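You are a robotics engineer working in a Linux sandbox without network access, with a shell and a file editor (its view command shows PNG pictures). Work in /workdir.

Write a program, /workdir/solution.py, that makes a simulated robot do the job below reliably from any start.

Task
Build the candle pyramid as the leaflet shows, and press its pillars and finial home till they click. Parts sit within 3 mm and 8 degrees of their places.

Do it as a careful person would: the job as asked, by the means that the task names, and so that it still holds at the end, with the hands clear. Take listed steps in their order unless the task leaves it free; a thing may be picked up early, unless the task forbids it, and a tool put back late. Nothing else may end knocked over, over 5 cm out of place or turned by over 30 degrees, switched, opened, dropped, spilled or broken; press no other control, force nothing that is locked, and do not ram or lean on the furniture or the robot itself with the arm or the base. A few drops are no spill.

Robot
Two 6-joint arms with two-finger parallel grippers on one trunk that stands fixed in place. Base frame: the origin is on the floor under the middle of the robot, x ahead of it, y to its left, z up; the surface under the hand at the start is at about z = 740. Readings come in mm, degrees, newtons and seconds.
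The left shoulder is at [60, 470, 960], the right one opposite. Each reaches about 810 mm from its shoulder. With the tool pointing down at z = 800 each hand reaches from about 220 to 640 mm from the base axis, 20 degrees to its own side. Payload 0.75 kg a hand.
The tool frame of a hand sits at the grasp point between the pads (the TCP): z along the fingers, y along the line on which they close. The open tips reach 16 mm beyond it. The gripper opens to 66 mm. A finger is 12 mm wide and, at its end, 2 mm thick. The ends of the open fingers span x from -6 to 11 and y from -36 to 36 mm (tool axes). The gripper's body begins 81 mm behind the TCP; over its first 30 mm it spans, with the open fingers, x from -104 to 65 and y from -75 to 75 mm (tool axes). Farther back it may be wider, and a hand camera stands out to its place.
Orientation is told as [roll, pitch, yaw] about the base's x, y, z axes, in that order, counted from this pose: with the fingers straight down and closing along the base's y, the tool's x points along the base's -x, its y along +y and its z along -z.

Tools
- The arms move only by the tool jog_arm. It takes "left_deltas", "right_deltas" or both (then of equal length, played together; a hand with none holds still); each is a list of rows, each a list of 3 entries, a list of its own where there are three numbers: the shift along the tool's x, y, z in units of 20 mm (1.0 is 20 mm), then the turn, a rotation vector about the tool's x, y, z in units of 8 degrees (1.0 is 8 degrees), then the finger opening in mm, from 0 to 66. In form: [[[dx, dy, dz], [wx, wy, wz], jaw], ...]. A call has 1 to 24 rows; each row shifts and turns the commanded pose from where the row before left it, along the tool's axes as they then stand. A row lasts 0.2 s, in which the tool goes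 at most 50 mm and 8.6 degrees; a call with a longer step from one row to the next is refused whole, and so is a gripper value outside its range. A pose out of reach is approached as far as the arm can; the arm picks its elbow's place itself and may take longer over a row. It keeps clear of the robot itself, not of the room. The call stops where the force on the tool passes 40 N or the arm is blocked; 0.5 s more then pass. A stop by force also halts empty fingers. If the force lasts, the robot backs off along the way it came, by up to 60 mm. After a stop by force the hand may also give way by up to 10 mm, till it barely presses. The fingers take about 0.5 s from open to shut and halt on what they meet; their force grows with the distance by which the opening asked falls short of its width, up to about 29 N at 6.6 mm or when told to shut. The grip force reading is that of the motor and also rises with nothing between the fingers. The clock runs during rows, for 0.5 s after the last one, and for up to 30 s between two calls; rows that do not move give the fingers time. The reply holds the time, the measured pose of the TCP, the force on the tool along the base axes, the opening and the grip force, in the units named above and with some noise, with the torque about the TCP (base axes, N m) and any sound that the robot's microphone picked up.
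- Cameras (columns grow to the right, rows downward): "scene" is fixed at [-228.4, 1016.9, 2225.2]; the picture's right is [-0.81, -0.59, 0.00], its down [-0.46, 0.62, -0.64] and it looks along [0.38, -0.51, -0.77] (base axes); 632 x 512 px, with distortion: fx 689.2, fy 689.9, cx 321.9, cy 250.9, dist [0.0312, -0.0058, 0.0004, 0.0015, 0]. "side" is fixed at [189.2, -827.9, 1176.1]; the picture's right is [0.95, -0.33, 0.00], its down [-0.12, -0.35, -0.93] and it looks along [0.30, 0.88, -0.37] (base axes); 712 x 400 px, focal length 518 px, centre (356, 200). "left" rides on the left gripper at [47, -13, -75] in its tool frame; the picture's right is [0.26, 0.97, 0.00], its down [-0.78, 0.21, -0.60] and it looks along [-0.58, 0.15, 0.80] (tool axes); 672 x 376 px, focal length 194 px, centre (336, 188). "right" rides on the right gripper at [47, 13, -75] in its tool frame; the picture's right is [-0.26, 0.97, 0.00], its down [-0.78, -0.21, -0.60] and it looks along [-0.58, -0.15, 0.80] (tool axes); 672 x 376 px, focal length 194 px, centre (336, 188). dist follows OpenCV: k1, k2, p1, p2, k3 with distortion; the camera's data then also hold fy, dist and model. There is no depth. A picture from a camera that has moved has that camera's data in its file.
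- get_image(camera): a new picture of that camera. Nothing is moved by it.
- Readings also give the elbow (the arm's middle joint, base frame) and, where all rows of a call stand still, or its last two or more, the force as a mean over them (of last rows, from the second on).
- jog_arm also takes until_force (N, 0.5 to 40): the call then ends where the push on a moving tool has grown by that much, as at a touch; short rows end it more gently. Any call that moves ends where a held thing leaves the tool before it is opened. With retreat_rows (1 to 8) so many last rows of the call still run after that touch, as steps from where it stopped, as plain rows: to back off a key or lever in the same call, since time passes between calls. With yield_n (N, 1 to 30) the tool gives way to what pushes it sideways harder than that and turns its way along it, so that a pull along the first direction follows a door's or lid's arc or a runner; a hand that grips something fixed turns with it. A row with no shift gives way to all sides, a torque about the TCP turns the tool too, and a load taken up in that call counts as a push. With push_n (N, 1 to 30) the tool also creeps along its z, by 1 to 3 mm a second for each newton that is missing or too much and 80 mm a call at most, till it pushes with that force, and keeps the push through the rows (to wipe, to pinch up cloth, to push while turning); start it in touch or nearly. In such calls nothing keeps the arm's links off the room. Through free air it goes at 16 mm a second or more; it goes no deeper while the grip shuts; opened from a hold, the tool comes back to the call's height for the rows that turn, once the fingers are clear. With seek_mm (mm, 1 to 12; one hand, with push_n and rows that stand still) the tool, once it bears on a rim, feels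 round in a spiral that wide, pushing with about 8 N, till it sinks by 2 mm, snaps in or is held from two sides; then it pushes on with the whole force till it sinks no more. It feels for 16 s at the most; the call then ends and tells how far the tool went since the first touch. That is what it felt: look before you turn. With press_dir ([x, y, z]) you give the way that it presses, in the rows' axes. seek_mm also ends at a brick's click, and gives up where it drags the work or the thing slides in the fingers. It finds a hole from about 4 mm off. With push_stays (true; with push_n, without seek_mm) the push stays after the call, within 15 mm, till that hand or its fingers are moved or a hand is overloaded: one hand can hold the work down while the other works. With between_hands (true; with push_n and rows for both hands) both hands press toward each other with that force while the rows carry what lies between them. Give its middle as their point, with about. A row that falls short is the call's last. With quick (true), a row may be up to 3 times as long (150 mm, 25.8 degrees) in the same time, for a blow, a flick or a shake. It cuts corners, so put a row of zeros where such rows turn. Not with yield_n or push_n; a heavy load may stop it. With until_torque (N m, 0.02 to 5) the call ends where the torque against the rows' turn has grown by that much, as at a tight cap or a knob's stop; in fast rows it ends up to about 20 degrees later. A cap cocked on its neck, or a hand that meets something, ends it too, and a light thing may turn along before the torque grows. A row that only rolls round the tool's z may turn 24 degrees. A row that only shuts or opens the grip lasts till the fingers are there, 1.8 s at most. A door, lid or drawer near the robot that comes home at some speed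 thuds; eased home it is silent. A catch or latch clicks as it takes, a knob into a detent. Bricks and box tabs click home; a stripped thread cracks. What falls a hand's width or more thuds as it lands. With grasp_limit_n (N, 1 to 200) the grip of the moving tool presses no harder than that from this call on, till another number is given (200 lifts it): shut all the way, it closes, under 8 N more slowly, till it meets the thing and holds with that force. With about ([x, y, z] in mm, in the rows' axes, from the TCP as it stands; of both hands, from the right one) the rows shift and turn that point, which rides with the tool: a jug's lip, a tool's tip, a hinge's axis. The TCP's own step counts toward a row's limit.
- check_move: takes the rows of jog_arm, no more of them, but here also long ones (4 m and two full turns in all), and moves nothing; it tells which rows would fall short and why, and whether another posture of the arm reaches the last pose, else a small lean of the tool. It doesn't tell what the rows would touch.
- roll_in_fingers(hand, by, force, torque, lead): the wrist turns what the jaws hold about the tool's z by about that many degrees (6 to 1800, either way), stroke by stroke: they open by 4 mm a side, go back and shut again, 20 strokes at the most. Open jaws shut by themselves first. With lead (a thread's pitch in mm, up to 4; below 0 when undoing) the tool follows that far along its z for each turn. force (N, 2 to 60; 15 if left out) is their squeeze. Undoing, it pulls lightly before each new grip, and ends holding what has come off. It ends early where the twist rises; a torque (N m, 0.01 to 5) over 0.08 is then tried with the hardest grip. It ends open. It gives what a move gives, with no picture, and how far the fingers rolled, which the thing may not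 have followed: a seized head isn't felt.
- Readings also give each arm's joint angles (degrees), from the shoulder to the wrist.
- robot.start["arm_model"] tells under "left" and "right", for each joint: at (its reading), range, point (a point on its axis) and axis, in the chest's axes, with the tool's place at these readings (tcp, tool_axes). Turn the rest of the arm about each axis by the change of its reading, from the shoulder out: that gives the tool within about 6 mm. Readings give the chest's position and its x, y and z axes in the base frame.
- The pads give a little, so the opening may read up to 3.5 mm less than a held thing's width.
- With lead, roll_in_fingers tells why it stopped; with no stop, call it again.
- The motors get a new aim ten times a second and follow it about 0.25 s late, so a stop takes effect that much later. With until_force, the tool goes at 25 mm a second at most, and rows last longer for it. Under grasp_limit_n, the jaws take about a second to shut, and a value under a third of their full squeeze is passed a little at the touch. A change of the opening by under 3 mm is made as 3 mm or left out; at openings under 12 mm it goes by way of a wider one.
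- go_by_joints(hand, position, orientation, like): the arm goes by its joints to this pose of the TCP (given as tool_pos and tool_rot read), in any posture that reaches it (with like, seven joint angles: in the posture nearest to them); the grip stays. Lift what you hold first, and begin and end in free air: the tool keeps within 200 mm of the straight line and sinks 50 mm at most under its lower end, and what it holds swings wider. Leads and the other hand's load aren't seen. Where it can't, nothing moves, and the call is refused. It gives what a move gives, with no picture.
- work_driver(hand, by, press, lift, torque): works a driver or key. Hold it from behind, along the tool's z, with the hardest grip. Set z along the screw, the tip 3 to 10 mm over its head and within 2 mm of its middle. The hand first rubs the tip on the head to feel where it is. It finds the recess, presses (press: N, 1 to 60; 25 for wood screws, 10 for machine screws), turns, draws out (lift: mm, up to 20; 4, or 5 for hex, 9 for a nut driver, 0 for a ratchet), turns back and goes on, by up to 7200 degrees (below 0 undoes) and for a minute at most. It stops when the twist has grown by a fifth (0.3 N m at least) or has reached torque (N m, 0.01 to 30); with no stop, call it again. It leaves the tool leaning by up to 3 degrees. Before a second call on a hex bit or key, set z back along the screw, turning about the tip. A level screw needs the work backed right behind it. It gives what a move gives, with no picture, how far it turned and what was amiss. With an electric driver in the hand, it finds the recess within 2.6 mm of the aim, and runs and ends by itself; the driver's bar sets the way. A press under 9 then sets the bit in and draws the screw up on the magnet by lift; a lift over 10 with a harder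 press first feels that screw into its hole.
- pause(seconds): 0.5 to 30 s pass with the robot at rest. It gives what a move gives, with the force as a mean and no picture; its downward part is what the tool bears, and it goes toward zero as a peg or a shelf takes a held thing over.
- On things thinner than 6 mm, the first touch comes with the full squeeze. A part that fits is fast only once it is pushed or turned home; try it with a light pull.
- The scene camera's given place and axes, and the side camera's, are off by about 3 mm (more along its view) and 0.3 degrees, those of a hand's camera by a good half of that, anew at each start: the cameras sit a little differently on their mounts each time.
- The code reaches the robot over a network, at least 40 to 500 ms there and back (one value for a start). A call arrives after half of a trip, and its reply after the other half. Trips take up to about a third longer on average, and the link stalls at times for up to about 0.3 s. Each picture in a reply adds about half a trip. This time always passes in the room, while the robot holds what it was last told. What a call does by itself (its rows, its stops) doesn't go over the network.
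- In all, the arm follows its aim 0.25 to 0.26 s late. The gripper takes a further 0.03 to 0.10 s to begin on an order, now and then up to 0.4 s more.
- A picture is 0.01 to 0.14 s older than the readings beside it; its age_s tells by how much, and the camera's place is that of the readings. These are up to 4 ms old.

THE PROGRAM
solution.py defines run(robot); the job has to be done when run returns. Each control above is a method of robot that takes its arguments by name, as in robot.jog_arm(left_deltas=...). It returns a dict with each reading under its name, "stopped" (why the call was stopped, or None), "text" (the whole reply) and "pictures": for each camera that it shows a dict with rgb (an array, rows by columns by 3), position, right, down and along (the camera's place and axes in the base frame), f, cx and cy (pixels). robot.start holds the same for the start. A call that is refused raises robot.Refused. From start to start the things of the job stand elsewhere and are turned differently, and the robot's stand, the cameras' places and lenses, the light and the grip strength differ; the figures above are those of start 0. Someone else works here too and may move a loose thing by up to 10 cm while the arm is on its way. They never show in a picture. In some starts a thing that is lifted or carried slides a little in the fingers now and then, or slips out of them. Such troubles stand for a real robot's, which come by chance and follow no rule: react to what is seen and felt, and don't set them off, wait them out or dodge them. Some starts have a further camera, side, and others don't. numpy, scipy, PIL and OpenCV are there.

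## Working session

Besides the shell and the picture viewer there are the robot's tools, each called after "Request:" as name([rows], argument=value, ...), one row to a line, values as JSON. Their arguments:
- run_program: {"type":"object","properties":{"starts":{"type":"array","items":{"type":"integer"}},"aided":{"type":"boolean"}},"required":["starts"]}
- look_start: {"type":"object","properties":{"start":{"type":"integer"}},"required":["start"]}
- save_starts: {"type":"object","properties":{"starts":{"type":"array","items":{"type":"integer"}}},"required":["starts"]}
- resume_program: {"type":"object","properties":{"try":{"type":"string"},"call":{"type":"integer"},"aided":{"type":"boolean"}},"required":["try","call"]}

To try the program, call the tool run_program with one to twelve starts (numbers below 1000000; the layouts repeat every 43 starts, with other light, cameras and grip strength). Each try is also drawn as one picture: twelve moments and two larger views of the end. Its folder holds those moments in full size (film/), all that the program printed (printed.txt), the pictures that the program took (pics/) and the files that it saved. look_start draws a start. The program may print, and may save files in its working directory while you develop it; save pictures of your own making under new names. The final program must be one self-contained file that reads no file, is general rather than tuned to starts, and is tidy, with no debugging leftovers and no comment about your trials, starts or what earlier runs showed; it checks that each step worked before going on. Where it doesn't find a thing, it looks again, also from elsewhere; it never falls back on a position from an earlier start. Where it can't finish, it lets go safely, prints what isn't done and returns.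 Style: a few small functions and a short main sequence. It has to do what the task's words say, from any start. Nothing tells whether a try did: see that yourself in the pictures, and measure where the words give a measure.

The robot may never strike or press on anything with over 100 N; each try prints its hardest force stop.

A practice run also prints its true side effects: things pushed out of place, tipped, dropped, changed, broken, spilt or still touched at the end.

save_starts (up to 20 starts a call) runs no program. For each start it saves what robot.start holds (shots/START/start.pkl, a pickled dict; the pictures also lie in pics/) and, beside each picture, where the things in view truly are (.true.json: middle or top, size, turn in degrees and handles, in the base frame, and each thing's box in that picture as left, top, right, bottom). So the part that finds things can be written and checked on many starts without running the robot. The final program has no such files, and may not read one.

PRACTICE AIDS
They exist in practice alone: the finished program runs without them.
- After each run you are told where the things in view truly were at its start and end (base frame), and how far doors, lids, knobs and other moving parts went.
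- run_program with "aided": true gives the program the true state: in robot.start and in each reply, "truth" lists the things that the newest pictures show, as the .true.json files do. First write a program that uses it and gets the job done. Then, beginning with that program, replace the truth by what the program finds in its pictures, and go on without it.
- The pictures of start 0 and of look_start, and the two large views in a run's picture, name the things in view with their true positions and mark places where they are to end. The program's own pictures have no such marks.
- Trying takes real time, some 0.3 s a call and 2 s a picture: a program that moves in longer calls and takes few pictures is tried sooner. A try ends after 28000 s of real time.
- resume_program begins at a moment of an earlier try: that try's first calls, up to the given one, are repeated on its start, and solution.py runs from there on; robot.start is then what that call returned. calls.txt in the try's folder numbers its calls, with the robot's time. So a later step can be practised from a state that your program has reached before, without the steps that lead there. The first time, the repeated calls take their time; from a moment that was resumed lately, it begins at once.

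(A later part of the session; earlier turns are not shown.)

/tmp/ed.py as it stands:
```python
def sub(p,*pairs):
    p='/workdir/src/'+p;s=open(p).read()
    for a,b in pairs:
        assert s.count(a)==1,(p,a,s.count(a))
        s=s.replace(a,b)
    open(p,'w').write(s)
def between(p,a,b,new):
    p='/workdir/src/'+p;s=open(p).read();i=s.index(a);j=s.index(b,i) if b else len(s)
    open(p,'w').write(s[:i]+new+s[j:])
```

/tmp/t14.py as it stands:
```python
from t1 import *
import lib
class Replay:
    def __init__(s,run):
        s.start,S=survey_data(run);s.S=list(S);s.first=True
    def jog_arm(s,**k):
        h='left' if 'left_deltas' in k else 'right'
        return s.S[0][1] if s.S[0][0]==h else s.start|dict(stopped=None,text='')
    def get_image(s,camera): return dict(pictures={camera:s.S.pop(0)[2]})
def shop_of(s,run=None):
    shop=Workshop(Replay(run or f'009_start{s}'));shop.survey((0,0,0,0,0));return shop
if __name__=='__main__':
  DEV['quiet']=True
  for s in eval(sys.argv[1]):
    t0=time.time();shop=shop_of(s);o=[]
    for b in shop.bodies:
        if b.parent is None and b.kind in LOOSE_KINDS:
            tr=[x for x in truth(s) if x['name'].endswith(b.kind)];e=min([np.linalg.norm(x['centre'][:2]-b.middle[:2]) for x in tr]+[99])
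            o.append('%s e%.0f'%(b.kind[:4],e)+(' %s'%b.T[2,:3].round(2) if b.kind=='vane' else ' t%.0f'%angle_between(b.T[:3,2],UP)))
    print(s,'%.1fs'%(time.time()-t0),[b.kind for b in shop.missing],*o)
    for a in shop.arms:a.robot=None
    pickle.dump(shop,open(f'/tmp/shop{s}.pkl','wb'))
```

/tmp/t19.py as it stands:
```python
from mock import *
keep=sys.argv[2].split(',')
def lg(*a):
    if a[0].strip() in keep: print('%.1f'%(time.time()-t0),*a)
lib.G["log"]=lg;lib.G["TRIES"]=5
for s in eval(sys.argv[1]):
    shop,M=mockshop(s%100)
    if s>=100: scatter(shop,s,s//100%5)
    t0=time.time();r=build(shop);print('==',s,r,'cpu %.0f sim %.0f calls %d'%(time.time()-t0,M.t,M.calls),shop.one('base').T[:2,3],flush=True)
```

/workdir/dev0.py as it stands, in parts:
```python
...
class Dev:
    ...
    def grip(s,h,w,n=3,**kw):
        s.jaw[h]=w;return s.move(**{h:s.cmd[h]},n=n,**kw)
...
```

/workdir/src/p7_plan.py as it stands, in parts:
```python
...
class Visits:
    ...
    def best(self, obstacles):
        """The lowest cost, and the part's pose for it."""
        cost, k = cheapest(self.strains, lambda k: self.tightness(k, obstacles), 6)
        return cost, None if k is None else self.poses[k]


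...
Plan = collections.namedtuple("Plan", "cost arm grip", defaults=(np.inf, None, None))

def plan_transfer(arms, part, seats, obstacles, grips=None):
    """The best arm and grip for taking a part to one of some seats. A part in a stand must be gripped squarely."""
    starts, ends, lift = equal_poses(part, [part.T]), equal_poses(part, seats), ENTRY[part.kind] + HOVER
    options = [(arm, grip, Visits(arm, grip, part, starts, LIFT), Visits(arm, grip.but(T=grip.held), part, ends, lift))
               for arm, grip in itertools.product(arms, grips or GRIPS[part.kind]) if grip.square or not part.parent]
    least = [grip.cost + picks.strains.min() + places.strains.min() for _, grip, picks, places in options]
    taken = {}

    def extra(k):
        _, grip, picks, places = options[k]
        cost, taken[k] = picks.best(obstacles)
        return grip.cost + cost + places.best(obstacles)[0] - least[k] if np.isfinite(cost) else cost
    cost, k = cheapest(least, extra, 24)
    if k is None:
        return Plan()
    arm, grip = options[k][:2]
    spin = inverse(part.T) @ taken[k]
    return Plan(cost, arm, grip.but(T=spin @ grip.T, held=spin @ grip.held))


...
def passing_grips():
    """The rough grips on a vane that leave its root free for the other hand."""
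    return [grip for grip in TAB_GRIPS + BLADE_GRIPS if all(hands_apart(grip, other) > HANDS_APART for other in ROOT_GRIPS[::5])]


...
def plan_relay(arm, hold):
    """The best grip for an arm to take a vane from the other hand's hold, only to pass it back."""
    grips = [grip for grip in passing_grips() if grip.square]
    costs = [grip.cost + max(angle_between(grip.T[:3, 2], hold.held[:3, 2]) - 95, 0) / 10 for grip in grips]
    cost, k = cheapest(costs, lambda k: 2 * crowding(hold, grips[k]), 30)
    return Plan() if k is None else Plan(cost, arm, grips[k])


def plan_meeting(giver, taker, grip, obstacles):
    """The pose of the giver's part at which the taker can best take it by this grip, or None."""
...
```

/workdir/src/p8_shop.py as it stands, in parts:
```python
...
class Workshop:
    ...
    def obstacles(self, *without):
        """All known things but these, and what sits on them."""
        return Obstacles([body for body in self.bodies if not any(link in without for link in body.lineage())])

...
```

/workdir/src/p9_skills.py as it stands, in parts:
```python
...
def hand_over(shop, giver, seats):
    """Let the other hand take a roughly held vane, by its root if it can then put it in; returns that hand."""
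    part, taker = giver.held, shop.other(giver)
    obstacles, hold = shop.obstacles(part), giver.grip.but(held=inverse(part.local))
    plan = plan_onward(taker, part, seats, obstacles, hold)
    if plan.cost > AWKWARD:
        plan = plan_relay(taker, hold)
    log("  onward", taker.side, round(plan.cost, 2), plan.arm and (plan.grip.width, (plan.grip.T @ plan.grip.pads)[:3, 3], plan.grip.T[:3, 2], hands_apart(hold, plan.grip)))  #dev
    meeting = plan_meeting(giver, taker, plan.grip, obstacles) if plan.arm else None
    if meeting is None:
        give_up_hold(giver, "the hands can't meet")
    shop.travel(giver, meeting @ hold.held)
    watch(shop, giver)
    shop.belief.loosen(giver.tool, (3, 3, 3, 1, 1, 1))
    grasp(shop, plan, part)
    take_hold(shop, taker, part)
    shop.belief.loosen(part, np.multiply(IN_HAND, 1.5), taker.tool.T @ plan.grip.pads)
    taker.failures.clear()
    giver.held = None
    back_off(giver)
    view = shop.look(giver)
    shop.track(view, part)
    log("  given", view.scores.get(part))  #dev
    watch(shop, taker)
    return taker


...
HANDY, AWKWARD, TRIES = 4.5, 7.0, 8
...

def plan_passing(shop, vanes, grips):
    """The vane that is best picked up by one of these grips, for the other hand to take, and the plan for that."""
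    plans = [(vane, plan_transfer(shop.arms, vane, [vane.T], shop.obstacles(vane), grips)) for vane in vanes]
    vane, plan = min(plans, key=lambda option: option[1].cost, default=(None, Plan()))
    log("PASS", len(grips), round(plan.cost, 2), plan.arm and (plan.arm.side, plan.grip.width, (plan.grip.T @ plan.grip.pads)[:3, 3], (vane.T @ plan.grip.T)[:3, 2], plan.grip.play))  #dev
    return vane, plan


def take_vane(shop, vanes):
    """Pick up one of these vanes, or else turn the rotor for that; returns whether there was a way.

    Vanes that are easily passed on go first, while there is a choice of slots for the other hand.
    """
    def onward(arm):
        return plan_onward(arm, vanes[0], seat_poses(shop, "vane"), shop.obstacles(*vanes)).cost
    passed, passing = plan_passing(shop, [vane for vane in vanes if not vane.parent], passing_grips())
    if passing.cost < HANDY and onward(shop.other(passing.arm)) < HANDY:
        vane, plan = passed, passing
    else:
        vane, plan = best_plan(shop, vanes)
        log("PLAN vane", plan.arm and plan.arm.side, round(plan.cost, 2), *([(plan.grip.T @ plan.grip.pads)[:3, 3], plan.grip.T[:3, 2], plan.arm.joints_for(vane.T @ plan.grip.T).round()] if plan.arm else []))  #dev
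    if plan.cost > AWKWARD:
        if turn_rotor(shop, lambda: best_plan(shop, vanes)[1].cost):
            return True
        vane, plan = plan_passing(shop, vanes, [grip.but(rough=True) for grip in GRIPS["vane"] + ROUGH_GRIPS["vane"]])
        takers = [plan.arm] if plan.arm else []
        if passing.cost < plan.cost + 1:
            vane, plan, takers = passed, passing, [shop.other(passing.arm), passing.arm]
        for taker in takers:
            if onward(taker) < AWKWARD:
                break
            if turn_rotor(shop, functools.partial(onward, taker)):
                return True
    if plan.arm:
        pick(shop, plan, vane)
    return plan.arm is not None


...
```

```bash
cd /tmp; export OMP_NUM_THREADS=1 OPENBLAS_NUM_THREADS=1; cat > t67.py <<'E'
from mock import *
P=[g for g in passing_grips() if g.square];print(len(P))
for nm,GG in (('EDGE',[g for g in EDGE_GRIPS if g.square]),('END',END_GRIPS),('TAB',[g for g in TAB_GRIPS if g not in passing_grips()]),('BLADE',[g for g in BLADE_GRIPS if g.square and g not in passing_grips()])):
    t0=time.time()
    for g in GG[::(7 if nm=='EDGE' else 3)]:
        p=plan_relay(1,g)
        print(nm,(g.T@g.pads)[:3,3],g.T[:3,2],g.T[:3,0],round(p.cost,1),p.grip and (p.grip.width,p.grip.T[:3,2]))
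    print(time.time()-t0)
E
python3 t67.py | cut -c1-150
```

```text
98
EDGE [15.   0.   9.4] [-0.81  0.53 -0.26] [-0.59 -0.73  0.35] 16.5 (10, array([-0.  , -0.45,  0.89]))
EDGE [15.   0.   9.4] [-0.71  0.71 -0.  ] [-0.71 -0.71  0.  ] inf None
EDGE [15.   0.   9.4] [-0.59  0.73  0.35] [-0.81 -0.53 -0.26] inf None
EDGE [15.   0.   9.4] [-0.31  0.93 -0.21] [-0.95 -0.3   0.07] 18.1 (10, array([-0.  , -0.45,  0.89]))
EDGE [15.   0.   9.4] [-0.16  0.96  0.22] [-0.99 -0.15 -0.04] inf None
EDGE [15.   0.   9.4] [ 0.16  0.89 -0.43] [-0.99  0.14 -0.07] 0.2 (1.6, array([-0.41,  0.71,  0.58]))
EDGE [15.   0.   9.4] [ 0.31  0.95 -0.  ] [-0.95  0.31 -0.  ] 0.6 (1.6, array([-0.74,  0.52,  0.42]))
EDGE [15.   0.   9.4] [0.45 0.8  0.39] [-0.89  0.41  0.2 ] 4.2 (1.6, array([-0.74,  0.52,  0.42]))
EDGE [15.   0.   9.4] [ 0.71  0.69 -0.16] [-0.71  0.69 -0.16] 0.2 (1.6, array([-0.41,  0.71,  0.58]))
EDGE [15.   0.   9.4] [0.81 0.57 0.13] [-0.59  0.79  0.18] 0.2 (1.6, array([-0.41,  0.71,  0.58]))
EDGE [15.   0.   9.4] [ 0.71  0.64 -0.31] [ 0.71 -0.64  0.31] 0.0 (1.6, array([-0.21,  0.76,  0.62]))
EDGE [15.   0.   9.4] [ 0.59  0.81 -0.  ] [ 0.81 -0.59 -0.  ] 0.2 (1.6, array([-0.41,  0.71,  0.58]))
EDGE [15.   0.   9.4] [0.45 0.8  0.39] [ 0.89 -0.41 -0.2 ] 0.4 (1.6, array([-0.59,  0.63,  0.51]))
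EDGE [15.   0.   9.4] [ 0.16  0.96 -0.22] [ 0.99 -0.15  0.04] 0.4 (1.6, array([-0.59,  0.63,  0.51]))
EDGE [15.   0.   9.4] [-0.    0.97  0.22] [ 1.  0. -0.] 1.1 (1.6, array([-0.74,  0.52,  0.42]))
EDGE [15.   0.   9.4] [-0.31  0.85 -0.42] [ 0.95  0.28 -0.14] 15.2 (10, array([-0.  , -0.16,  0.99]))
EDGE [15.   0.   9.4] [-0.45  0.89  0.  ] [ 0.89  0.45 -0.  ] inf None
EDGE [15.   0.   9.4] [-0.59  0.73  0.35] [0.81 0.53 0.26] inf None
EDGE [15.   0.   9.4] [-0.81  0.57 -0.13] [ 0.59  0.79 -0.18] 17.3 (10, array([ 0.  , -0.71,  0.71]))
EDGE [15.  -1.5  9.4] [-0.81  0.57  0.13] [-0.59 -0.79 -0.18] inf None
EDGE [15.  -1.5  9.4] [-0.59  0.73 -0.35] [-0.81 -0.53  0.26] 15.2 (10, array([-0.  , -0.16,  0.99]))
EDGE [15.  -1.5  9.4] [-0.45  0.89 -0.  ] [-0.89 -0.45  0.  ] inf None
EDGE [15.  -1.5  9.4] [-0.31  0.85  0.42] [-0.95 -0.28 -0.14] inf None
EDGE [15.  -1.5  9.4] [ 0.    0.97 -0.22] [-1.  0. -0.] 21.2 (10, array([ 0.  , -0.71,  0.71]))
EDGE [15.  -1.5  9.4] [0.16 0.96 0.22] [-0.99  0.15  0.04] inf None
EDGE [15.  -1.5  9.4] [ 0.45  0.8  -0.39] [-0.89  0.41 -0.2 ] 0.0 (1.6, array([-0.21,  0.76,  0.62]))
EDGE [15.  -1.5  9.4] [ 0.59  0.81 -0.  ] [-0.81  0.59 -0.  ] 0.2 (1.6, array([-0.41,  0.71,  0.58]))
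EDGE [15.  -1.5  9.4] [0.71 0.64 0.31] [-0.71  0.64  0.31] 0.4 (1.6, array([-0.59,  0.63,  0.51]))
EDGE [15.  -1.5  9.4] [ 0.81  0.57 -0.13] [ 0.59 -0.79  0.18] 0.0 (1.6, array([-0.21,  0.76,  0.62]))
EDGE [15.  -1.5  9.4] [0.71 0.69 0.16] [ 0.71 -0.69 -0.16] 0.2 (1.6, array([-0.41,  0.71,  0.58]))
EDGE [15.  -1.5  9.4] [ 0.45  0.8  -0.39] [ 0.89 -0.41  0.2 ] 0.0 (1.6, array([-0.21,  0.76,  0.62]))
EDGE [15.  -1.5  9.4] [ 0.31  0.95 -0.  ] [ 0.95 -0.31 -0.  ] 0.4 (1.6, array([-0.59,  0.63,  0.51]))
EDGE [15.  -1.5  9.4] [0.16 0.89 0.43] [ 0.99 -0.14 -0.07] 0.7 (1.6, array([-0.74,  0.52,  0.42]))
EDGE [15.  -1.5  9.4] [-0.16  0.96 -0.22] [ 0.99  0.15 -0.04] 7.7 (1.6, array([-0.74,  0.52,  0.42]))
EDGE [15.  -1.5  9.4] [-0.31  0.93  0.21] [0.95 0.3  0.07] inf None
EDGE [15.  -1.5  9.4] [-0.59  0.73 -0.35] [ 0.81  0.53 -0.26] 13.7 (10, array([0.  , 0.45, 0.89]))
EDGE [15.  -1.5  9.4] [-0.71  0.71  0.  ] [ 0.71  0.71 -0.  ] inf None
EDGE [15.  -1.5  9.4] [-0.81  0.53  0.26] [0.59 0.73 0.35] inf None
EDGE [15.   0.   9.4] [-0.71 -0.69  0.16] [-0.71  0.69 -0.16] 0.9 (1.6, array([-0.41,  0.71,  0.58]))
EDGE [15.   0.   9.4] [-0.59 -0.79 -0.18] [-0.81  0.57  0.13] 0.9 (1.6, array([-0.74,  0.52,  0.42]))
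EDGE [15.   0.   9.4] [-0.31 -0.85  0.42] [-0.95  0.28 -0.14] 0.6 (1.6, array([-0.74,  0.52,  0.42]))
EDGE [15.   0.   9.4] [-0.16 -0.99 -0.  ] [-0.99  0.16  0.  ] 2.5 (1.6, array([-0.74,  0.52,  0.42]))
EDGE [15.   0.   9.4] [ 0.   -0.9  -0.44] [-1. -0. -0.] 13.8 (10, array([ 0.  , -0.31,  0.95]))
EDGE [15.   0.   9.4] [ 0.31 -0.93  0.21] [-0.95 -0.3   0.07] 1.6 (1.6, array([0.59, 0.63, 0.51]))
EDGE [15.   0.   9.4] [ 0.45 -0.87 -0.2 ] [-0.89 -0.44 -0.1 ] 1.4 (1.6, array([0.74, 0.52, 0.42]))
EDGE [15.   0.   9.4] [ 0.71 -0.64  0.31] [-0.71 -0.64  0.31] 0.2 (1.6, array([0.41, 0.71, 0.58]))
EDGE [15.   0.   9.4] [ 0.81 -0.59 -0.  ] [-0.59 -0.81 -0.  ] 0.2 (1.6, array([0.41, 0.71, 0.58]))
EDGE [15.   0.   9.4] [ 0.81 -0.53 -0.26] [0.59 0.73 0.35] 0.4 (1.6, array([0.59, 0.63, 0.51]))
EDGE [15.   0.   9.4] [ 0.59 -0.79  0.18] [ 0.81  0.57 -0.13] 0.9 (1.6, array([0.59, 0.63, 0.51]))
EDGE [15.   0.   9.4] [ 0.45 -0.87 -0.2 ] [0.89 0.44 0.1 ] 1.4 (1.6, array([0.74, 0.52, 0.42]))
EDGE [15.   0.   9.4] [ 0.16 -0.89  0.43] [ 0.99  0.14 -0.07] 1.5 (1.6, array([0.59, 0.63, 0.51]))
EDGE [15.   0.   9.4] [-0. -1. -0.] [ 1. -0.  0.] 3.3 (1.6, array([-0.74,  0.52,  0.42]))
EDGE [15.   0.   9.4] [-0.16 -0.89 -0.43] [ 0.99 -0.14 -0.07] 3.3 (1.6, array([-0.74,  0.52,  0.42]))
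EDGE [15.   0.   9.4] [-0.45 -0.87  0.2 ] [ 0.89 -0.44  0.1 ] 0.6 (1.6, array([-0.74,  0.52,  0.42]))
EDGE [15.   0.   9.4] [-0.59 -0.79 -0.18] [ 0.81 -0.57 -0.13] 0.6 (1.6, array([-0.74,  0.52,  0.42]))
EDGE [15.   0.   9.4] [-0.81 -0.53  0.26] [ 0.59 -0.73  0.35] inf None
EDGE [15.   1.5  9.4] [-0.81 -0.59 -0.  ] [-0.59  0.81  0.  ] 1.1 (1.6, array([-0.41,  0.71,  0.58]))
EDGE [15.   1.5  9.4] [-0.71 -0.64 -0.31] [-0.71  0.64  0.31] 0.7 (1.6, array([-0.59,  0.63,  0.51]))
EDGE [15.   1.5  9.4] [-0.45 -0.87  0.2 ] [-0.89  0.44 -0.1 ] 0.6 (1.6, array([-0.74,  0.52,  0.42]))
EDGE [15.   1.5  9.4] [-0.31 -0.93 -0.21] [-0.95  0.3   0.07] 2.1 (1.6, array([-0.74,  0.52,  0.42]))
EDGE [15.   1.5  9.4] [ 0.   -0.9   0.44] [-1. -0.  0.] 1.8 (1.6, array([-0.74,  0.52,  0.42]))
EDGE [15.   1.5  9.4] [ 0.16 -0.99 -0.  ] [-0.99 -0.16 -0.  ] 2.7 (1.6, array([0.74, 0.52, 0.42]))
EDGE [15.   1.5  9.4] [ 0.31 -0.85 -0.42] [-0.95 -0.28 -0.14] 2.4 (1.6, array([0.74, 0.52, 0.42]))
EDGE [15.   1.5  9.4] [ 0.59 -0.79  0.18] [-0.81 -0.57  0.13] 0.4 (1.6, array([0.59, 0.63, 0.51]))
EDGE [15.   1.5  9.4] [ 0.71 -0.69 -0.16] [-0.71 -0.69 -0.16] 0.5 (1.6, array([0.59, 0.63, 0.51]))
EDGE [15.   1.5  9.4] [ 0.81 -0.53  0.26] [ 0.59  0.73 -0.35] 0.0 (1.6, array([0.21, 0.76, 0.62]))
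EDGE [15.   1.5  9.4] [ 0.71 -0.71  0.  ] [0.71 0.71 0.  ] 0.5 (1.6, array([0.59, 0.63, 0.51]))
EDGE [15.   1.5  9.4] [ 0.59 -0.73 -0.35] [0.81 0.53 0.26] 0.7 (1.6, array([0.74, 0.52, 0.42]))
EDGE [15.   1.5  9.4] [ 0.31 -0.93  0.21] [ 0.95  0.3  -0.07] 1.6 (1.6, array([0.59, 0.63, 0.51]))
EDGE [15.   1.5  9.4] [ 0.16 -0.96 -0.22] [0.99 0.15 0.04] 4.9 (1.6, array([0.74, 0.52, 0.42]))
EDGE [15.   1.5  9.4] [-0.16 -0.89  0.43] [ 0.99 -0.14  0.07] 1.1 (1.6, array([-0.74,  0.52,  0.42]))
EDGE [15.   1.5  9.4] [-0.31 -0.95 -0.  ] [ 0.95 -0.31  0.  ] 1.7 (1.6, array([-0.74,  0.52,  0.42]))
EDGE [15.   1.5  9.4] [-0.45 -0.8  -0.39] [ 0.89 -0.41 -0.2 ] 1.5 (1.6, array([-0.74,  0.52,  0.42]))
EDGE [15.   1.5  9.4] [-0.71 -0.69  0.16] [ 0.71 -0.69  0.16] 0.4 (1.6, array([-0.41,  0.71,  0.58]))
EDGE [15.   1.5  9.4] [-0.81 -0.57 -0.13] [ 0.59 -0.79 -0.18] 0.6 (1.6, array([-0.59,  0.63,  0.51]))
EDGE [0.  0.  1.9] [-0.71  0.64 -0.31] [-0.71 -0.64  0.31] 10.4 (10, array([ 0.  , -0.31,  0.95]))
EDGE [0.  0.  1.9] [-0.59  0.81 -0.  ] [-0.81 -0.59  0.  ] 13.6 (10, array([ 0.  , -0.89,  0.45]))
EDGE [0.  0.  1.9] [-0.45  0.8   0.39] [-0.89 -0.41 -0.2 ] inf None
EDGE [0.  0.  1.9] [-0.16  0.96 -0.22] [-0.99 -0.15  0.04] 14.8 (10, array([ 0.  , -0.16,  0.99]))
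EDGE [0.  0.  1.9] [0.   0.97 0.22] [-1.  0.  0.] 15.2 (10, array([-0.  , -0.71,  0.71]))
EDGE [0.  0.  1.9] [ 0.31  0.85 -0.42] [-0.95  0.28 -0.14] 0.3 (1.6, array([-0.21,  0.76,  0.62]))
EDGE [0.  0.  1.9] [ 0.45  0.89 -0.  ] [-0.89  0.45 -0.  ] 0.2 (1.6, array([-0.41,  0.71,  0.58]))
EDGE [0.  0.  1.9] [0.59 0.73 0.35] [-0.81  0.53  0.26] 0.6 (1.6, array([-0.41,  0.71,  0.58]))
EDGE [0.  0.  1.9] [ 0.81  0.57 -0.13] [-0.59  0.79 -0.18] 0.0 (1.6, array([-0.21,  0.76,  0.62]))
EDGE [0.  0.  1.9] [0.81 0.57 0.13] [ 0.59 -0.79 -0.18] 0.0 (1.6, array([-0.21,  0.76,  0.62]))
EDGE [0.  0.  1.9] [ 0.59  0.73 -0.35] [ 0.81 -0.53  0.26] 0.0 (1.6, array([-0.21,  0.76,  0.62]))
EDGE [0.  0.  1.9] [ 0.45  0.89 -0.  ] [ 0.89 -0.45 -0.  ] 0.4 (1.6, array([-0.41,  0.71,  0.58]))
EDGE [0.  0.  1.9] [0.31 0.85 0.42] [ 0.95 -0.28 -0.14] 0.7 (1.6, array([-0.59,  0.63,  0.51]))
EDGE [0.  0.  1.9] [-0.    0.97 -0.22] [ 1.  0. -0.] 0.6 (1.6, array([-0.59,  0.63,  0.51]))
EDGE [0.  0.  1.9] [-0.16  0.96  0.22] [0.99 0.15 0.04] 4.3 (1.6, array([-0.74,  0.52,  0.42]))
EDGE [0.  0.  1.9] [-0.45  0.8  -0.39] [ 0.89  0.41 -0.2 ] 10.0 (10, array([-0.  , -0.16,  0.99]))
EDGE [0.  0.  1.9] [-0.59  0.81  0.  ] [ 0.81  0.59 -0.  ] 13.8 (10, array([-0.  , -0.81,  0.59]))
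EDGE [0.  0.  1.9] [-0.71  0.64  0.31] [0.71 0.64 0.31] inf None
EDGE [ 0.  -1.5  1.9] [-0.81  0.57 -0.13] [-0.59 -0.79  0.18] 12.3 (10, array([-0.  , -0.59,  0.81]))
EDGE [ 0.  -1.5  1.9] [-0.71  0.69  0.16] [-0.71 -0.69 -0.16] 13.7 (10, array([ 0.  , -0.99,  0.16]))
EDGE [ 0.  -1.5  1.9] [-0.45  0.8  -0.39] [-0.89 -0.41  0.2 ] 7.3 (10, array([ 0.  , -0.16,  0.99]))
EDGE [ 0.  -1.5  1.9] [-0.31  0.95 -0.  ] [-0.95 -0.31  0.  ] 12.8 (10, array([ 0.  , -0.71,  0.71]))
EDGE [ 0.  -1.5  1.9] [-0.16  0.89  0.43] [-0.99 -0.14 -0.07] 18.6 (10, array([-0.  , -0.95,  0.31]))
EDGE [ 0.  -1.5  1.9] [ 0.16  0.96 -0.22] [-0.99  0.15 -0.04] 1.1 (1.6, array([-0.74,  0.52,  0.42]))
EDGE [ 0.  -1.5  1.9] [0.31 0.93 0.21] [-0.95  0.3   0.07] 5.7 (1.6, array([-0.59,  0.63,  0.51]))
EDGE [ 0.  -1.5  1.9] [ 0.59  0.73 -0.35] [-0.81  0.53 -0.26] 0.0 (1.6, array([-0.21,  0.76,  0.62]))
EDGE [ 0.  -1.5  1.9] [ 0.71  0.71 -0.  ] [-0.71  0.71 -0.  ] 0.0 (1.6, array([-0.21,  0.76,  0.62]))
EDGE [ 0.  -1.5  1.9] [0.81 0.53 0.26] [-0.59  0.73  0.35] 0.2 (1.6, array([0.  , 0.77, 0.63]))
EDGE [ 0.  -1.5  1.9] [ 0.71  0.69 -0.16] [ 0.71 -0.69  0.16] 0.0 (1.6, array([-0.21,  0.76,  0.62]))
EDGE [ 0.  -1.5  1.9] [0.59 0.79 0.18] [ 0.81 -0.57 -0.13] 0.2 (1.6, array([-0.41,  0.71,  0.58]))
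EDGE [ 0.  -1.5  1.9] [ 0.31  0.85 -0.42] [ 0.95 -0.28  0.14] 0.3 (1.6, array([-0.21,  0.76,  0.62]))
EDGE [ 0.  -1.5  1.9] [ 0.16  0.99 -0.  ] [ 0.99 -0.16 -0.  ] 0.4 (1.6, array([-0.59,  0.63,  0.51]))
EDGE [ 0.  -1.5  1.9] [-0.    0.9   0.44] [ 1.  0. -0.] 0.9 (1.6, array([-0.74,  0.52,  0.42]))
EDGE [ 0.  -1.5  1.9] [-0.31  0.93 -0.21] [ 0.95  0.3  -0.07] 14.1 (10, array([ 0.  , -0.16,  0.99]))
EDGE [ 0.  -1.5  1.9] [-0.45  0.87  0.2 ] [0.89 0.44 0.1 ] 17.6 (10, array([-0.  , -0.89,  0.45]))
EDGE [ 0.  -1.5  1.9] [-0.71  0.64 -0.31] [ 0.71  0.64 -0.31] 8.6 (10, array([-0.  , -0.16,  0.99]))
EDGE [ 0.  -1.5  1.9] [-0.81  0.59  0.  ] [ 0.59  0.81 -0.  ] 15.0 (10, array([ 0.  , -0.89,  0.45]))
EDGE [0.  0.  1.9] [-0.81 -0.53 -0.26] [-0.59  0.73  0.35] 0.9 (1.6, array([-0.59,  0.63,  0.51]))
EDGE [0.  0.  1.9] [-0.59 -0.79  0.18] [-0.81  0.57 -0.13] 0.4 (1.6, array([-0.59,  0.63,  0.51]))
EDGE [0.  0.  1.9] [-0.45 -0.87 -0.2 ] [-0.89  0.44  0.1 ] 1.3 (1.6, array([-0.74,  0.52,  0.42]))
EDGE [0.  0.  1.9] [-0.16 -0.89  0.43] [-0.99  0.14 -0.07] 1.1 (1.6, array([-0.74,  0.52,  0.42]))
EDGE [0.  0.  1.9] [ 0. -1. -0.] [-1. -0. -0.] 3.3 (1.6, array([-0.74,  0.52,  0.42]))
EDGE [0.  0.  1.9] [ 0.16 -0.89 -0.43] [-0.99 -0.14 -0.07] 3.6 (1.6, array([0.74, 0.52, 0.42]))
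EDGE [0.  0.  1.9] [ 0.45 -0.87  0.2 ] [-0.89 -0.44  0.1 ] 1.3 (1.6, array([0.59, 0.63, 0.51]))
EDGE [0.  0.  1.9] [ 0.59 -0.79 -0.18] [-0.81 -0.57 -0.13] 1.3 (1.6, array([0.59, 0.63, 0.51]))
EDGE [0.  0.  1.9] [ 0.81 -0.53  0.26] [-0.59 -0.73  0.35] 0.0 (1.6, array([0.21, 0.76, 0.62]))
EDGE [0.  0.  1.9] [ 0.81 -0.59  0.  ] [0.59 0.81 0.  ] 0.2 (1.6, array([0.41, 0.71, 0.58]))
EDGE [0.  0.  1.9] [ 0.71 -0.64 -0.31] [0.71 0.64 0.31] 0.7 (1.6, array([0.59, 0.63, 0.51]))
EDGE [0.  0.  1.9] [ 0.45 -0.87  0.2 ] [ 0.89  0.44 -0.1 ] 1.4 (1.6, array([0.59, 0.63, 0.51]))
EDGE [0.  0.  1.9] [ 0.31 -0.93 -0.21] [0.95 0.3  0.07] 2.8 (1.6, array([0.74, 0.52, 0.42]))
EDGE [0.  0.  1.9] [-0.   -0.9   0.44] [ 1. -0.  0.] 1.8 (1.6, array([-0.74,  0.52,  0.42]))
EDGE [0.  0.  1.9] [-0.16 -0.99 -0.  ] [ 0.99 -0.16  0.  ] 2.5 (1.6, array([-0.74,  0.52,  0.42]))
EDGE [0.  0.  1.9] [-0.31 -0.85 -0.42] [ 0.95 -0.28 -0.14] 2.4 (1.6, array([-0.74,  0.52,  0.42]))
EDGE [0.  0.  1.9] [-0.59 -0.79  0.18] [ 0.81 -0.57  0.13] 0.4 (1.6, array([-0.59,  0.63,  0.51]))
EDGE [0.  0.  1.9] [-0.71 -0.69 -0.16] [ 0.71 -0.69 -0.16] 0.5 (1.6, array([-0.59,  0.63,  0.51]))
EDGE [0.  1.5 1.9] [-0.81 -0.53  0.26] [-0.59  0.73 -0.35] 1.4 (1.6, array([-0.59,  0.63,  0.51]))
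EDGE [0.  1.5 1.9] [-0.71 -0.71 -0.  ] [-0.71  0.71  0.  ] 0.8 (1.6, array([-0.59,  0.63,  0.51]))
EDGE [0.  1.5 1.9] [-0.59 -0.73 -0.35] [-0.81  0.53  0.26] 0.7 (1.6, array([-0.74,  0.52,  0.42]))
EDGE [0.  1.5 1.9] [-0.31 -0.93  0.21] [-0.95  0.3  -0.07] 1.1 (1.6, array([-0.74,  0.52,  0.42]))
EDGE [0.  1.5 1.9] [-0.16 -0.96 -0.22] [-0.99  0.15  0.04] 3.0 (1.6, array([-0.74,  0.52,  0.42]))
EDGE [0.  1.5 1.9] [ 0.16 -0.89  0.43] [-0.99 -0.14  0.07] 1.6 (1.6, array([0.41, 0.71, 0.58]))
EDGE [0.  1.5 1.9] [ 0.31 -0.95 -0.  ] [-0.95 -0.31 -0.  ] 2.4 (1.6, array([0.59, 0.63, 0.51]))
EDGE [0.  1.5 1.9] [ 0.45 -0.8  -0.39] [-0.89 -0.41 -0.2 ] 1.5 (1.6, array([0.74, 0.52, 0.42]))
EDGE [0.  1.5 1.9] [ 0.71 -0.69  0.16] [-0.71 -0.69  0.16] 0.4 (1.6, array([0.41, 0.71, 0.58]))
EDGE [0.  1.5 1.9] [ 0.81 -0.57 -0.13] [-0.59 -0.79 -0.18] 0.4 (1.6, array([0.59, 0.63, 0.51]))
EDGE [0.  1.5 1.9] [ 0.71 -0.64  0.31] [ 0.71  0.64 -0.31] 0.4 (1.6, array([0.21, 0.76, 0.62]))
EDGE [0.  1.5 1.9] [ 0.59 -0.81  0.  ] [0.81 0.59 0.  ] 1.0 (1.6, array([0.59, 0.63, 0.51]))
EDGE [0.  1.5 1.9] [ 0.45 -0.8  -0.39] [0.89 0.41 0.2 ] 1.5 (1.6, array([0.74, 0.52, 0.42]))
EDGE [0.  1.5 1.9] [ 0.16 -0.96  0.22] [ 0.99  0.15 -0.04] 2.3 (1.6, array([0.59, 0.63, 0.51]))
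EDGE [0.  1.5 1.9] [-0.   -0.97 -0.22] [ 1. -0.  0.] 3.8 (1.6, array([-0.74,  0.52,  0.42]))
EDGE [0.  1.5 1.9] [-0.31 -0.85  0.42] [ 0.95 -0.28  0.14] 0.6 (1.6, array([-0.74,  0.52,  0.42]))
EDGE [0.  1.5 1.9] [-0.45 -0.89 -0.  ] [ 0.89 -0.45  0.  ] 0.8 (1.6, array([-0.74,  0.52,  0.42]))
EDGE [0.  1.5 1.9] [-0.59 -0.73 -0.35] [ 0.81 -0.53 -0.26] 0.7 (1.6, array([-0.74,  0.52,  0.42]))
EDGE [0.  1.5 1.9] [-0.81 -0.57  0.13] [ 0.59 -0.79  0.18] 0.3 (1.6, array([-0.41,  0.71,  0.58]))
10.078699350357056
END [ 9.5  0.8 13.8] [ 0.    0.45 -0.89] [-0.   -0.89 -0.45] 0.7 (1.6, array([0.21, 0.76, 0.62]))
END [ 9.5  0.8 13.8] [ 0.    0.71 -0.71] [-0.   -0.71 -0.71] 0.2 (1.6, array([-0.21,  0.76,  0.62]))
END [ 9.5  0.8 13.8] [-0.    0.54 -0.84] [-0.    0.84  0.54] 0.1 (1.6, array([-0.21,  0.76,  0.62]))
END [ 9.5  0.8 13.8] [-0.    0.78 -0.63] [-0.    0.63  0.78] 0.4 (1.6, array([-0.41,  0.71,  0.58]))
0.0538020133972168
TAB [ 0.  0. -9.] [-0.   -0.99  0.16] [-0.    0.16  0.99] 10.8 (1.6, array([0.74, 0.52, 0.42]))
TAB [ 0.  0. -9.] [ 0.   -0.95 -0.31] [-0.   -0.31  0.95] 4.6 (1.6, array([0.74, 0.52, 0.42]))
TAB [ 0.  0. -9.] [ 0.   -0.71 -0.71] [-0.   -0.71  0.71] 4.3 (1.6, array([-0.74,  0.52,  0.42]))
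TAB [ 0.  0. -9.] [ 0.   -0.31 -0.95] [-0.   -0.95  0.31] 3.6 (1.6, array([-0.74,  0.52,  0.42]))
TAB [ 0.  0. -9.] [-0.   -0.31 -0.95] [-0.    0.95 -0.31] 3.6 (1.6, array([-0.74,  0.52,  0.42]))
TAB [ 0.  0. -9.] [-0.   -0.71 -0.71] [-0.    0.71 -0.71] 4.3 (1.6, array([-0.74,  0.52,  0.42]))
TAB [ 0.  0. -9.] [-0.   -0.95 -0.31] [-0.    0.31 -0.95] 4.0 (1.6, array([-0.74,  0.52,  0.42]))
TAB [ 0.  0. -9.] [ 0.   -0.99  0.16] [-0.   -0.16 -0.99] 12.3 (1.6, array([0.74, 0.52, 0.42]))
TAB [ 0.   1.5 -9. ] [ 0.   -0.99 -0.16] [-0.   -0.16  0.99] 3.7 (1.6, array([-0.74,  0.52,  0.42]))
TAB [ 0.   1.5 -9. ] [ 0.   -0.81 -0.59] [-0.   -0.59  0.81] 4.5 (1.6, array([0.74, 0.52, 0.42]))
TAB [ 0.   1.5 -9. ] [ 0.   -0.45 -0.89] [-0.   -0.89  0.45] 3.9 (1.6, array([-0.74,  0.52,  0.42]))
TAB [ 0.   1.5 -9. ] [-0.   -0.16 -0.99] [-0.    0.99 -0.16] 3.1 (1.6, array([-0.74,  0.52,  0.42]))
TAB [ 0.   1.5 -9. ] [-0.   -0.59 -0.81] [-0.    0.81 -0.59] 4.2 (1.6, array([-0.74,  0.52,  0.42]))
TAB [ 0.   1.5 -9. ] [-0.   -0.89 -0.45] [-0.    0.45 -0.89] 5.9 (1.6, array([0.74, 0.52, 0.42]))
TAB [ 0.   1.5 -9. ] [ 0. -1.  0.] [-0. -0. -1.] 6.2 (1.6, array([0.74, 0.52, 0.42]))
TAB [ 0.  0. -9.] [-0.    0.45 -0.89] [-0.   -0.89 -0.45] 0.7 (1.6, array([0.21, 0.76, 0.62]))
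TAB [ 0.  0. -9.] [-0.    0.81 -0.59] [-0.   -0.59 -0.81] 0.2 (1.6, array([-0.41,  0.71,  0.58]))
TAB [ 0.  0. -9.] [-0.    0.99 -0.16] [-0.   -0.16 -0.99] 0.6 (1.6, array([-0.74,  0.52,  0.42]))
TAB [ 0.  0. -9.] [-0.    0.95  0.31] [-0.   -0.31  0.95] inf None
TAB [ 0.  0. -9.] [ 0.    0.99 -0.16] [-0.    0.16  0.99] 0.6 (1.6, array([-0.74,  0.52,  0.42]))
TAB [ 0.  0. -9.] [ 0.    0.81 -0.59] [-0.    0.59  0.81] 0.1 (1.6, array([-0.21,  0.76,  0.62]))
TAB [ 0.  0. -9.] [ 0.    0.45 -0.89] [-0.    0.89  0.45] 0.7 (1.6, array([-0.21,  0.76,  0.62]))
TAB [ 0.  -1.5 -9. ] [-0.    0.16 -0.99] [-0.   -0.99 -0.16] 2.1 (1.6, array([-0.74,  0.52,  0.42]))
TAB [ 0.  -1.5 -9. ] [-0.    0.59 -0.81] [-0.   -0.81 -0.59] 0.0 (1.6, array([-0.21,  0.76,  0.62]))
TAB [ 0.  -1.5 -9. ] [-0.    0.89 -0.45] [-0.   -0.45 -0.89] 0.6 (1.6, array([-0.74,  0.52,  0.42]))
TAB [ 0.  -1.5 -9. ] [0. 1. 0.] [-0.  0. -1.] 0.6 (1.6, array([-0.74,  0.52,  0.42]))
TAB [ 0.  -1.5 -9. ] [ 0.  1. -0.] [-0.  0.  1.] 1.2 (1.6, array([-0.74,  0.52,  0.42]))
TAB [ 0.  -1.5 -9. ] [ 0.    0.89 -0.45] [-0.    0.45  0.89] 0.6 (1.6, array([-0.74,  0.52,  0.42]))
TAB [ 0.  -1.5 -9. ] [ 0.    0.59 -0.81] [-0.    0.81  0.59] 0.0 (1.6, array([-0.21,  0.76,  0.62]))
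TAB [ 0.  -1.5 -9. ] [ 0.    0.16 -0.99] [-0.    0.99  0.16] 2.1 (1.6, array([-0.74,  0.52,  0.42]))
1.5794525146484375
BLADE [50.    4.65 14.79] [-0.74 -0.52 -0.42] [-0.67  0.58  0.47] 1.3 (10, array([-0.  , -0.95,  0.31]))
BLADE [50.    4.65 14.79] [-0.21 -0.76 -0.62] [-0.98  0.16  0.13] 1.8 (10, array([ 0.  , -0.89,  0.45]))
BLADE [50.    4.65 14.79] [ 0.41 -0.71 -0.58] [-0.91 -0.32 -0.26] 1.8 (10, array([ 0.  , -0.71,  0.71]))
BLADE [50.    4.65 14.79] [ 0.74 -0.52 -0.42] [0.67 0.58 0.47] 1.6 (1.6, array([0.59, 0.63, 0.51]))
BLADE [50.    4.65 14.79] [ 0.21 -0.76 -0.62] [0.98 0.16 0.13] 1.8 (10, array([ 0.  , -0.71,  0.71]))
BLADE [50.    4.65 14.79] [-0.41 -0.71 -0.58] [ 0.91 -0.32 -0.26] 1.5 (10, array([-0.  , -0.95,  0.31]))
BLADE [50.   -4.65  7.21] [0.74 0.52 0.42] [ 0.67 -0.58 -0.47] 8.7 (1.6, array([-0.59,  0.63,  0.51]))
BLADE [66.    4.65 14.79] [-0.41 -0.71 -0.58] [-0.91  0.32  0.26] 1.3 (10, array([-0.  , -0.95,  0.31]))
BLADE [66.    4.65 14.79] [ 0.21 -0.76 -0.62] [-0.98 -0.16 -0.13] 1.8 (10, array([-0.  , -0.81,  0.59]))
BLADE [66.    4.65 14.79] [ 0.74 -0.52 -0.42] [-0.67 -0.58 -0.47] 2.0 (10, array([-0.  , -0.59,  0.81]))
BLADE [66.    4.65 14.79] [ 0.41 -0.71 -0.58] [0.91 0.32 0.26] 1.8 (10, array([ 0.  , -0.71,  0.71]))
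BLADE [66.    4.65 14.79] [-0.21 -0.76 -0.62] [ 0.98 -0.16 -0.13] 1.6 (10, array([ 0.  , -0.95,  0.31]))
BLADE [66.    4.65 14.79] [-0.74 -0.52 -0.42] [ 0.67 -0.58 -0.47] 1.3 (10, array([-0.  , -0.95,  0.31]))
0.24715709686279297
```

```bash
cd /tmp; export OMP_NUM_THREADS=1 OPENBLAS_NUM_THREADS=1; cat > e4.py <<'E'
from ed import *
sub('p7_plan.py',("def plan_transfer(arms, part, seats, obstacles, grips=None):","def plan_transfer(arms, part, seats, obstacles, grips=None, sequel=lambda grip: 0.0):"),
("        return grip.cost + cost + places.best(obstacles)[0] - least[k] if np.isfinite(cost) else cost",
 "        return grip.cost + cost + places.best(obstacles)[0] + sequel(grip) - least[k] if np.isfinite(cost) else cost"))
between('p9_skills.py','def plan_passing','def take_vane','''def plan_passing(shop, vanes, grips):
    """The vane that is best picked up by one of these grips for the other hand to take, and the plan for that."""
    def sequel(grip):
        return 0.0 if grip in passing_grips() else min(1 + plan_relay(None, grip).cost / 2, 5)
    plans = [(vane, plan_transfer(shop.arms, vane, [vane.T], shop.obstacles(vane), grips, sequel)) for vane in vanes]
    vane, plan = min(plans, key=lambda option: option[1].cost, default=(None, Plan()))
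    log("PASS", len(grips), round(plan.cost, 2), plan.arm and (plan.arm.side, plan.grip.width, (plan.grip.T @ plan.grip.pads)[:3, 3], (vane.T @ plan.grip.T)[:3, 2], plan.grip.play))  #dev
    return vane, plan


''')
sub('p9_skills.py',("if passing.cost < plan.cost + 1:","if passing.cost < plan.cost:"),
('''    if meeting is None:
        give_up_hold''','''    if meeting is None:
        give_up_hold'''),
("meeting = plan_meeting(giver, taker, plan.grip, obstacles) if plan.arm else None","meeting = plan_meeting(giver, taker, plan.grip, obstacles) if plan.cost < AWKWARD + 2 else None"))
E
python3 e4.py
T="TROUBLE,rotor,handier,stand up,PASS,aside,onward,PLAN vane,meeting"
(python3 t19.py "list(range(1,43,2))" "$T" > m1.txt 2>&1 &  python3 t19.py "list(range(2,43,2))" "$T" > m2.txt 2>&1; wait); cat > ms.py <<'E'
import sys,re
for f in sys.argv[1:]:
    o=[]
    for l in open(f):
        if l.startswith('=='): print(l.strip().split(' cpu')[0],l.split('cpu')[1].split('[')[0],' '.join(o));o=[]
        elif ' rotor ' in l: o.append('R%s'%l.split()[2])
        elif ' onward ' in l: o.append('>%s%s'%(l.split()[2][0],l.split('(')[1].split(',')[0] if '(' in l else 'X'))
        elif 'TROUBLE' in l: o.append('T!')
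        elif 'handier' in l and float(l.split()[-2] if l.split()[-2]!='inf' else 99)<9: o.append('h'+l.split()[2][:3])
        elif 'PLAN vane' in l and '9.5' in l.split('[')[1 if '[' in l else 0] and float(l.split()[4])<7: o.append('END')
        elif 'Trace' in l or 'Error' in l: print(l)
E
python3 ms.py m1.txt m2.txt
```

```text
Still running in the background as job /tmp/bash_jobs.1000/b71df4a94e88 (pid 5650).
```

```bash
cat /tmp/bash_jobs.1000/b71df4a94e88/stdout
```

```text
== 1 None  54 sim 852 calls 388  R60 R60 >r1.6 >l5 R120 R60 >r1.6 >l5 hfin
== 3 None  22 sim 652 calls 314  R-30
== 5 None  50 sim 682 calls 326  >r5 hfin
== 7 vane 6  33 sim 619 calls 303  R30 >rX T! >rX T! >rX T!
== 9 None  55 sim 754 calls 357  >r5 R30 >r1.6 >l5 hfin hfin
== 11 None  38 sim 714 calls 334  >r5 >r1.6 >l5
== 13 None  37 sim 660 calls 318  hfin
== 15 None  33 sim 737 calls 341  >r5 R30 >r1.6 >l5
== 17 None  19 sim 677 calls 322  END END R30 R60
== 19 None  96 sim 962 calls 437  END R-30 >r1.6 >l10 T! >l10 T! >l10 >r5 >r1.6 >l10 T! >l10 T! >l10 >r5 >r10 >l1.6 >r5
== 21 None  88 sim 711 calls 332  R30 >r1.6 T! >r1.6 >l5 hfin
== 23 fir 1  55 sim 44 calls 21  T! T! T! T! T!
== 25 None  31 sim 681 calls 326  >r5 hfin
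== 27 None  24 sim 746 calls 352  >r5 END R-30 R90 R30
== 29 None  20 sim 687 calls 324  >r1.6 >l5
== 31 None  22 sim 642 calls 308  
== 33 None  35 sim 719 calls 335  R90 R30 >r5
== 35 None  29 sim 728 calls 342  END >r1.6 >l5 >r1.6 >l5
== 37 None  24 sim 688 calls 325  R30 >r5
== 39 None  29 sim 697 calls 333  R30 >rX T! >r5
== 41 None  51 sim 685 calls 331  R30 hfin hfin
== 2 None  29 sim 702 calls 331  R30 >r1.6 >l5
== 4 None  26 sim 682 calls 325  END >r1.6 >l5
== 6 None  38 sim 769 calls 362  >r5 END R-30 R90 R30 hfin
== 8 None  29 sim 643 calls 308  
== 10 None  38 sim 705 calls 330  R30 >r1.6 >l5
== 12 None  30 sim 705 calls 329  END >r1.6 >l5
== 14 None  44 sim 707 calls 335  >r1.6 >l5 hfin
== 16 None  21 sim 640 calls 307  
== 18 None  58 sim 748 calls 350  END R-30 >r5 hfin hfin
== 20 None  18 sim 655 calls 319  R30
== 22 None  33 sim 758 calls 356  >r5 END R-30 R120 R60 >r1.6 >l5
== 24 None  56 sim 710 calls 335  >r1.6 >l5 hfin
== 26 None  30 sim 645 calls 308  
== 28 None  75 sim 759 calls 362  R30 >r10 T! R60 >r5 hfin hfin
== 30 None  22 sim 661 calls 314  R30
== 32 None  25 sim 727 calls 343  R-30 R-30 R120 R60
== 34 None  42 sim 739 calls 345  END R-30 R90 R30 hfin
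== 36 None  22 sim 632 calls 308  
== 38 None  22 sim 728 calls 346  END R30 R60 R120 R60
== 40 None  29 sim 691 calls 325  >r5 >r5
== 42 None  23 sim 639 calls 307  
```

```bash
cd /tmp; awk '/== 5 /{f=1;next} f{print} /== 7 /{exit}' m1.txt | tail -16 | cut -c1-170; echo; awk '/== 17 /{f=1;next} f{print} /== 19 /{exit}' m1.txt | sed -n 8,26p | cut -c1-170;  echo; awk '/== 21 /{f=1;next} f{print} /== 23 /{exit}' m1.txt | cut -c1-170; grep -h TROUBLE m1.txt m2.txt | cut -d' ' -f2- | sort | uniq -c
```

```text
22.6 PASS 234 inf None
22.6 PLAN vane None inf
24.6 PASS 1586 8.78 ('left', 19, array([15. ,  0. ,  9.4]), array([ 0.19,  0.7 , -0.69]), 3)
24.9   onward right inf None
24.9 TROUBLE vane 6 the hands can't meet
25.6 PASS 234 inf None
25.6 PLAN vane None inf
28.0 PASS 1586 6.75 ('left', 19, array([15. ,  0. ,  9.4]), array([ 0.01,  0.01, -1.  ]), 3)
28.4   onward right inf None
28.4 TROUBLE vane 6 the hands can't meet
29.1 PASS 234 inf None
29.2 PLAN vane None inf
32.5 PASS 1586 6.78 ('left', 19, array([15. ,  0. ,  9.4]), array([ 0.01,  0.01, -1.  ]), 3)
32.7   onward right inf None
32.7 TROUBLE vane 6 the hands can't meet
== 7 vane 6 cpu 33 sim 619 calls 303 [360.01  59.99]

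19.2 PASS 234 inf None
19.8 PLAN vane left 3.86 [10.  0. 12.] [ 0.62  0.   -0.79] [ -1.  47.  80. -49.  57. 110.]
20.2 PASS 234 inf None
20.7 PLAN vane None inf
30.3 PASS 1586 3.45 ('left', 5, array([ 6.,  0., 12.]), array([ 0.03, -0.24, -0.97]), 1.0)
30.9   onward right 1.53 (1.6, array([66.  , -4.65,  7.21]), array([0.74, 0.52, 0.42]), 14.25079252086904)
31.2   meeting 1.87 [ 255. -243.  996.] (array([ -72.,   49.,   37.,   -7.,   45., -130.]), array([ 0.16, -0.74, -0.65])) (array([ 18.,  -7., 137.,  75.,  56.,   7.]), ar
31.8   onward left 13.65 (10, array([ 0.,  0., -9.]), array([ 0.  , -0.81,  0.59]), 3.9546173434385743)
31.8 TROUBLE vane 4 the hands can't meet
32.3 PASS 234 0.57 ('right', 1.6, array([50.  , -4.65,  7.21]), array([-0.15, -0.15, -0.98]), 3)
32.7 PLAN vane None inf
43.3 PASS 1586 3.48 ('left', 5, array([ 6.,  0., 12.]), array([ 0.03, -0.24, -0.97]), 1.0)
43.8   onward left 11.35 (10, array([ 0.,  0., -9.]), array([-0.  , -0.71,  0.71]), 4.131731954423355)
43.8 TROUBLE vane 4 the hands can't meet
44.2 PASS 234 0.38 ('right', 1.6, array([50.  , -4.65,  7.21]), array([-0.15, -0.15, -0.98]), 3)
44.6 PLAN vane None inf
54.7 PASS 1586 2.92 ('right', 1.6, array([66.  , -4.65,  7.21]), array([ 0., -0., -1.]), 3)
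55.3   onward left 3.09 (10, array([ 0.,  0., -9.]), array([ 0.  , -0.71,  0.71]), 8.179115920451068)
55.6   meeting 0.52 [291. 163. 942.] (array([ 81.,  50.,  55., -63.,  40.,   9.]), array([ 0.66,  0.6 , -0.45])) (array([-37.,  20.,  89., -29.,  93., -48.]), array([-0.5

8.8   handier fir 6 of 24 2.0 inf None
9.8   handier fir 24 of 24 2.0 inf None
10.4   handier fir 1 of 24 2.0 inf None
10.4 TROUBLE fir 1 no grip would do
20.1   handier fir 6 of 24 2.0 inf None
21.2   handier fir 24 of 24 2.0 inf None
22.0   handier fir 1 of 24 2.0 inf None
22.0 TROUBLE fir 1 no grip would do
32.1   handier fir 6 of 24 2.0 inf None
33.4   handier fir 24 of 24 2.0 inf None
34.0   handier fir 1 of 24 2.0 inf None
34.0 TROUBLE fir 1 no grip would do
42.0   handier fir 6 of 24 2.0 inf None
42.8   handier fir 24 of 24 2.0 inf None
43.4   handier fir 1 of 24 2.0 inf None
43.4 TROUBLE fir 1 no grip would do
53.2   handier fir 6 of 24 2.0 inf None
54.5   handier fir 24 of 24 2.0 inf None
55.4   handier fir 1 of 24 2.0 inf None
55.4 TROUBLE fir 1 no grip would do
== 23 fir 1 cpu 55 sim 44 calls 21 [359.81  54.28]
      5 TROUBLE fir 1 no grip would do
      2 TROUBLE vane 4 the hands can't meet
      2 TROUBLE vane 5 the hands can't meet
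      1 TROUBLE vane 6 no free way
      5 TROUBLE vane 6 the hands can't meet
```

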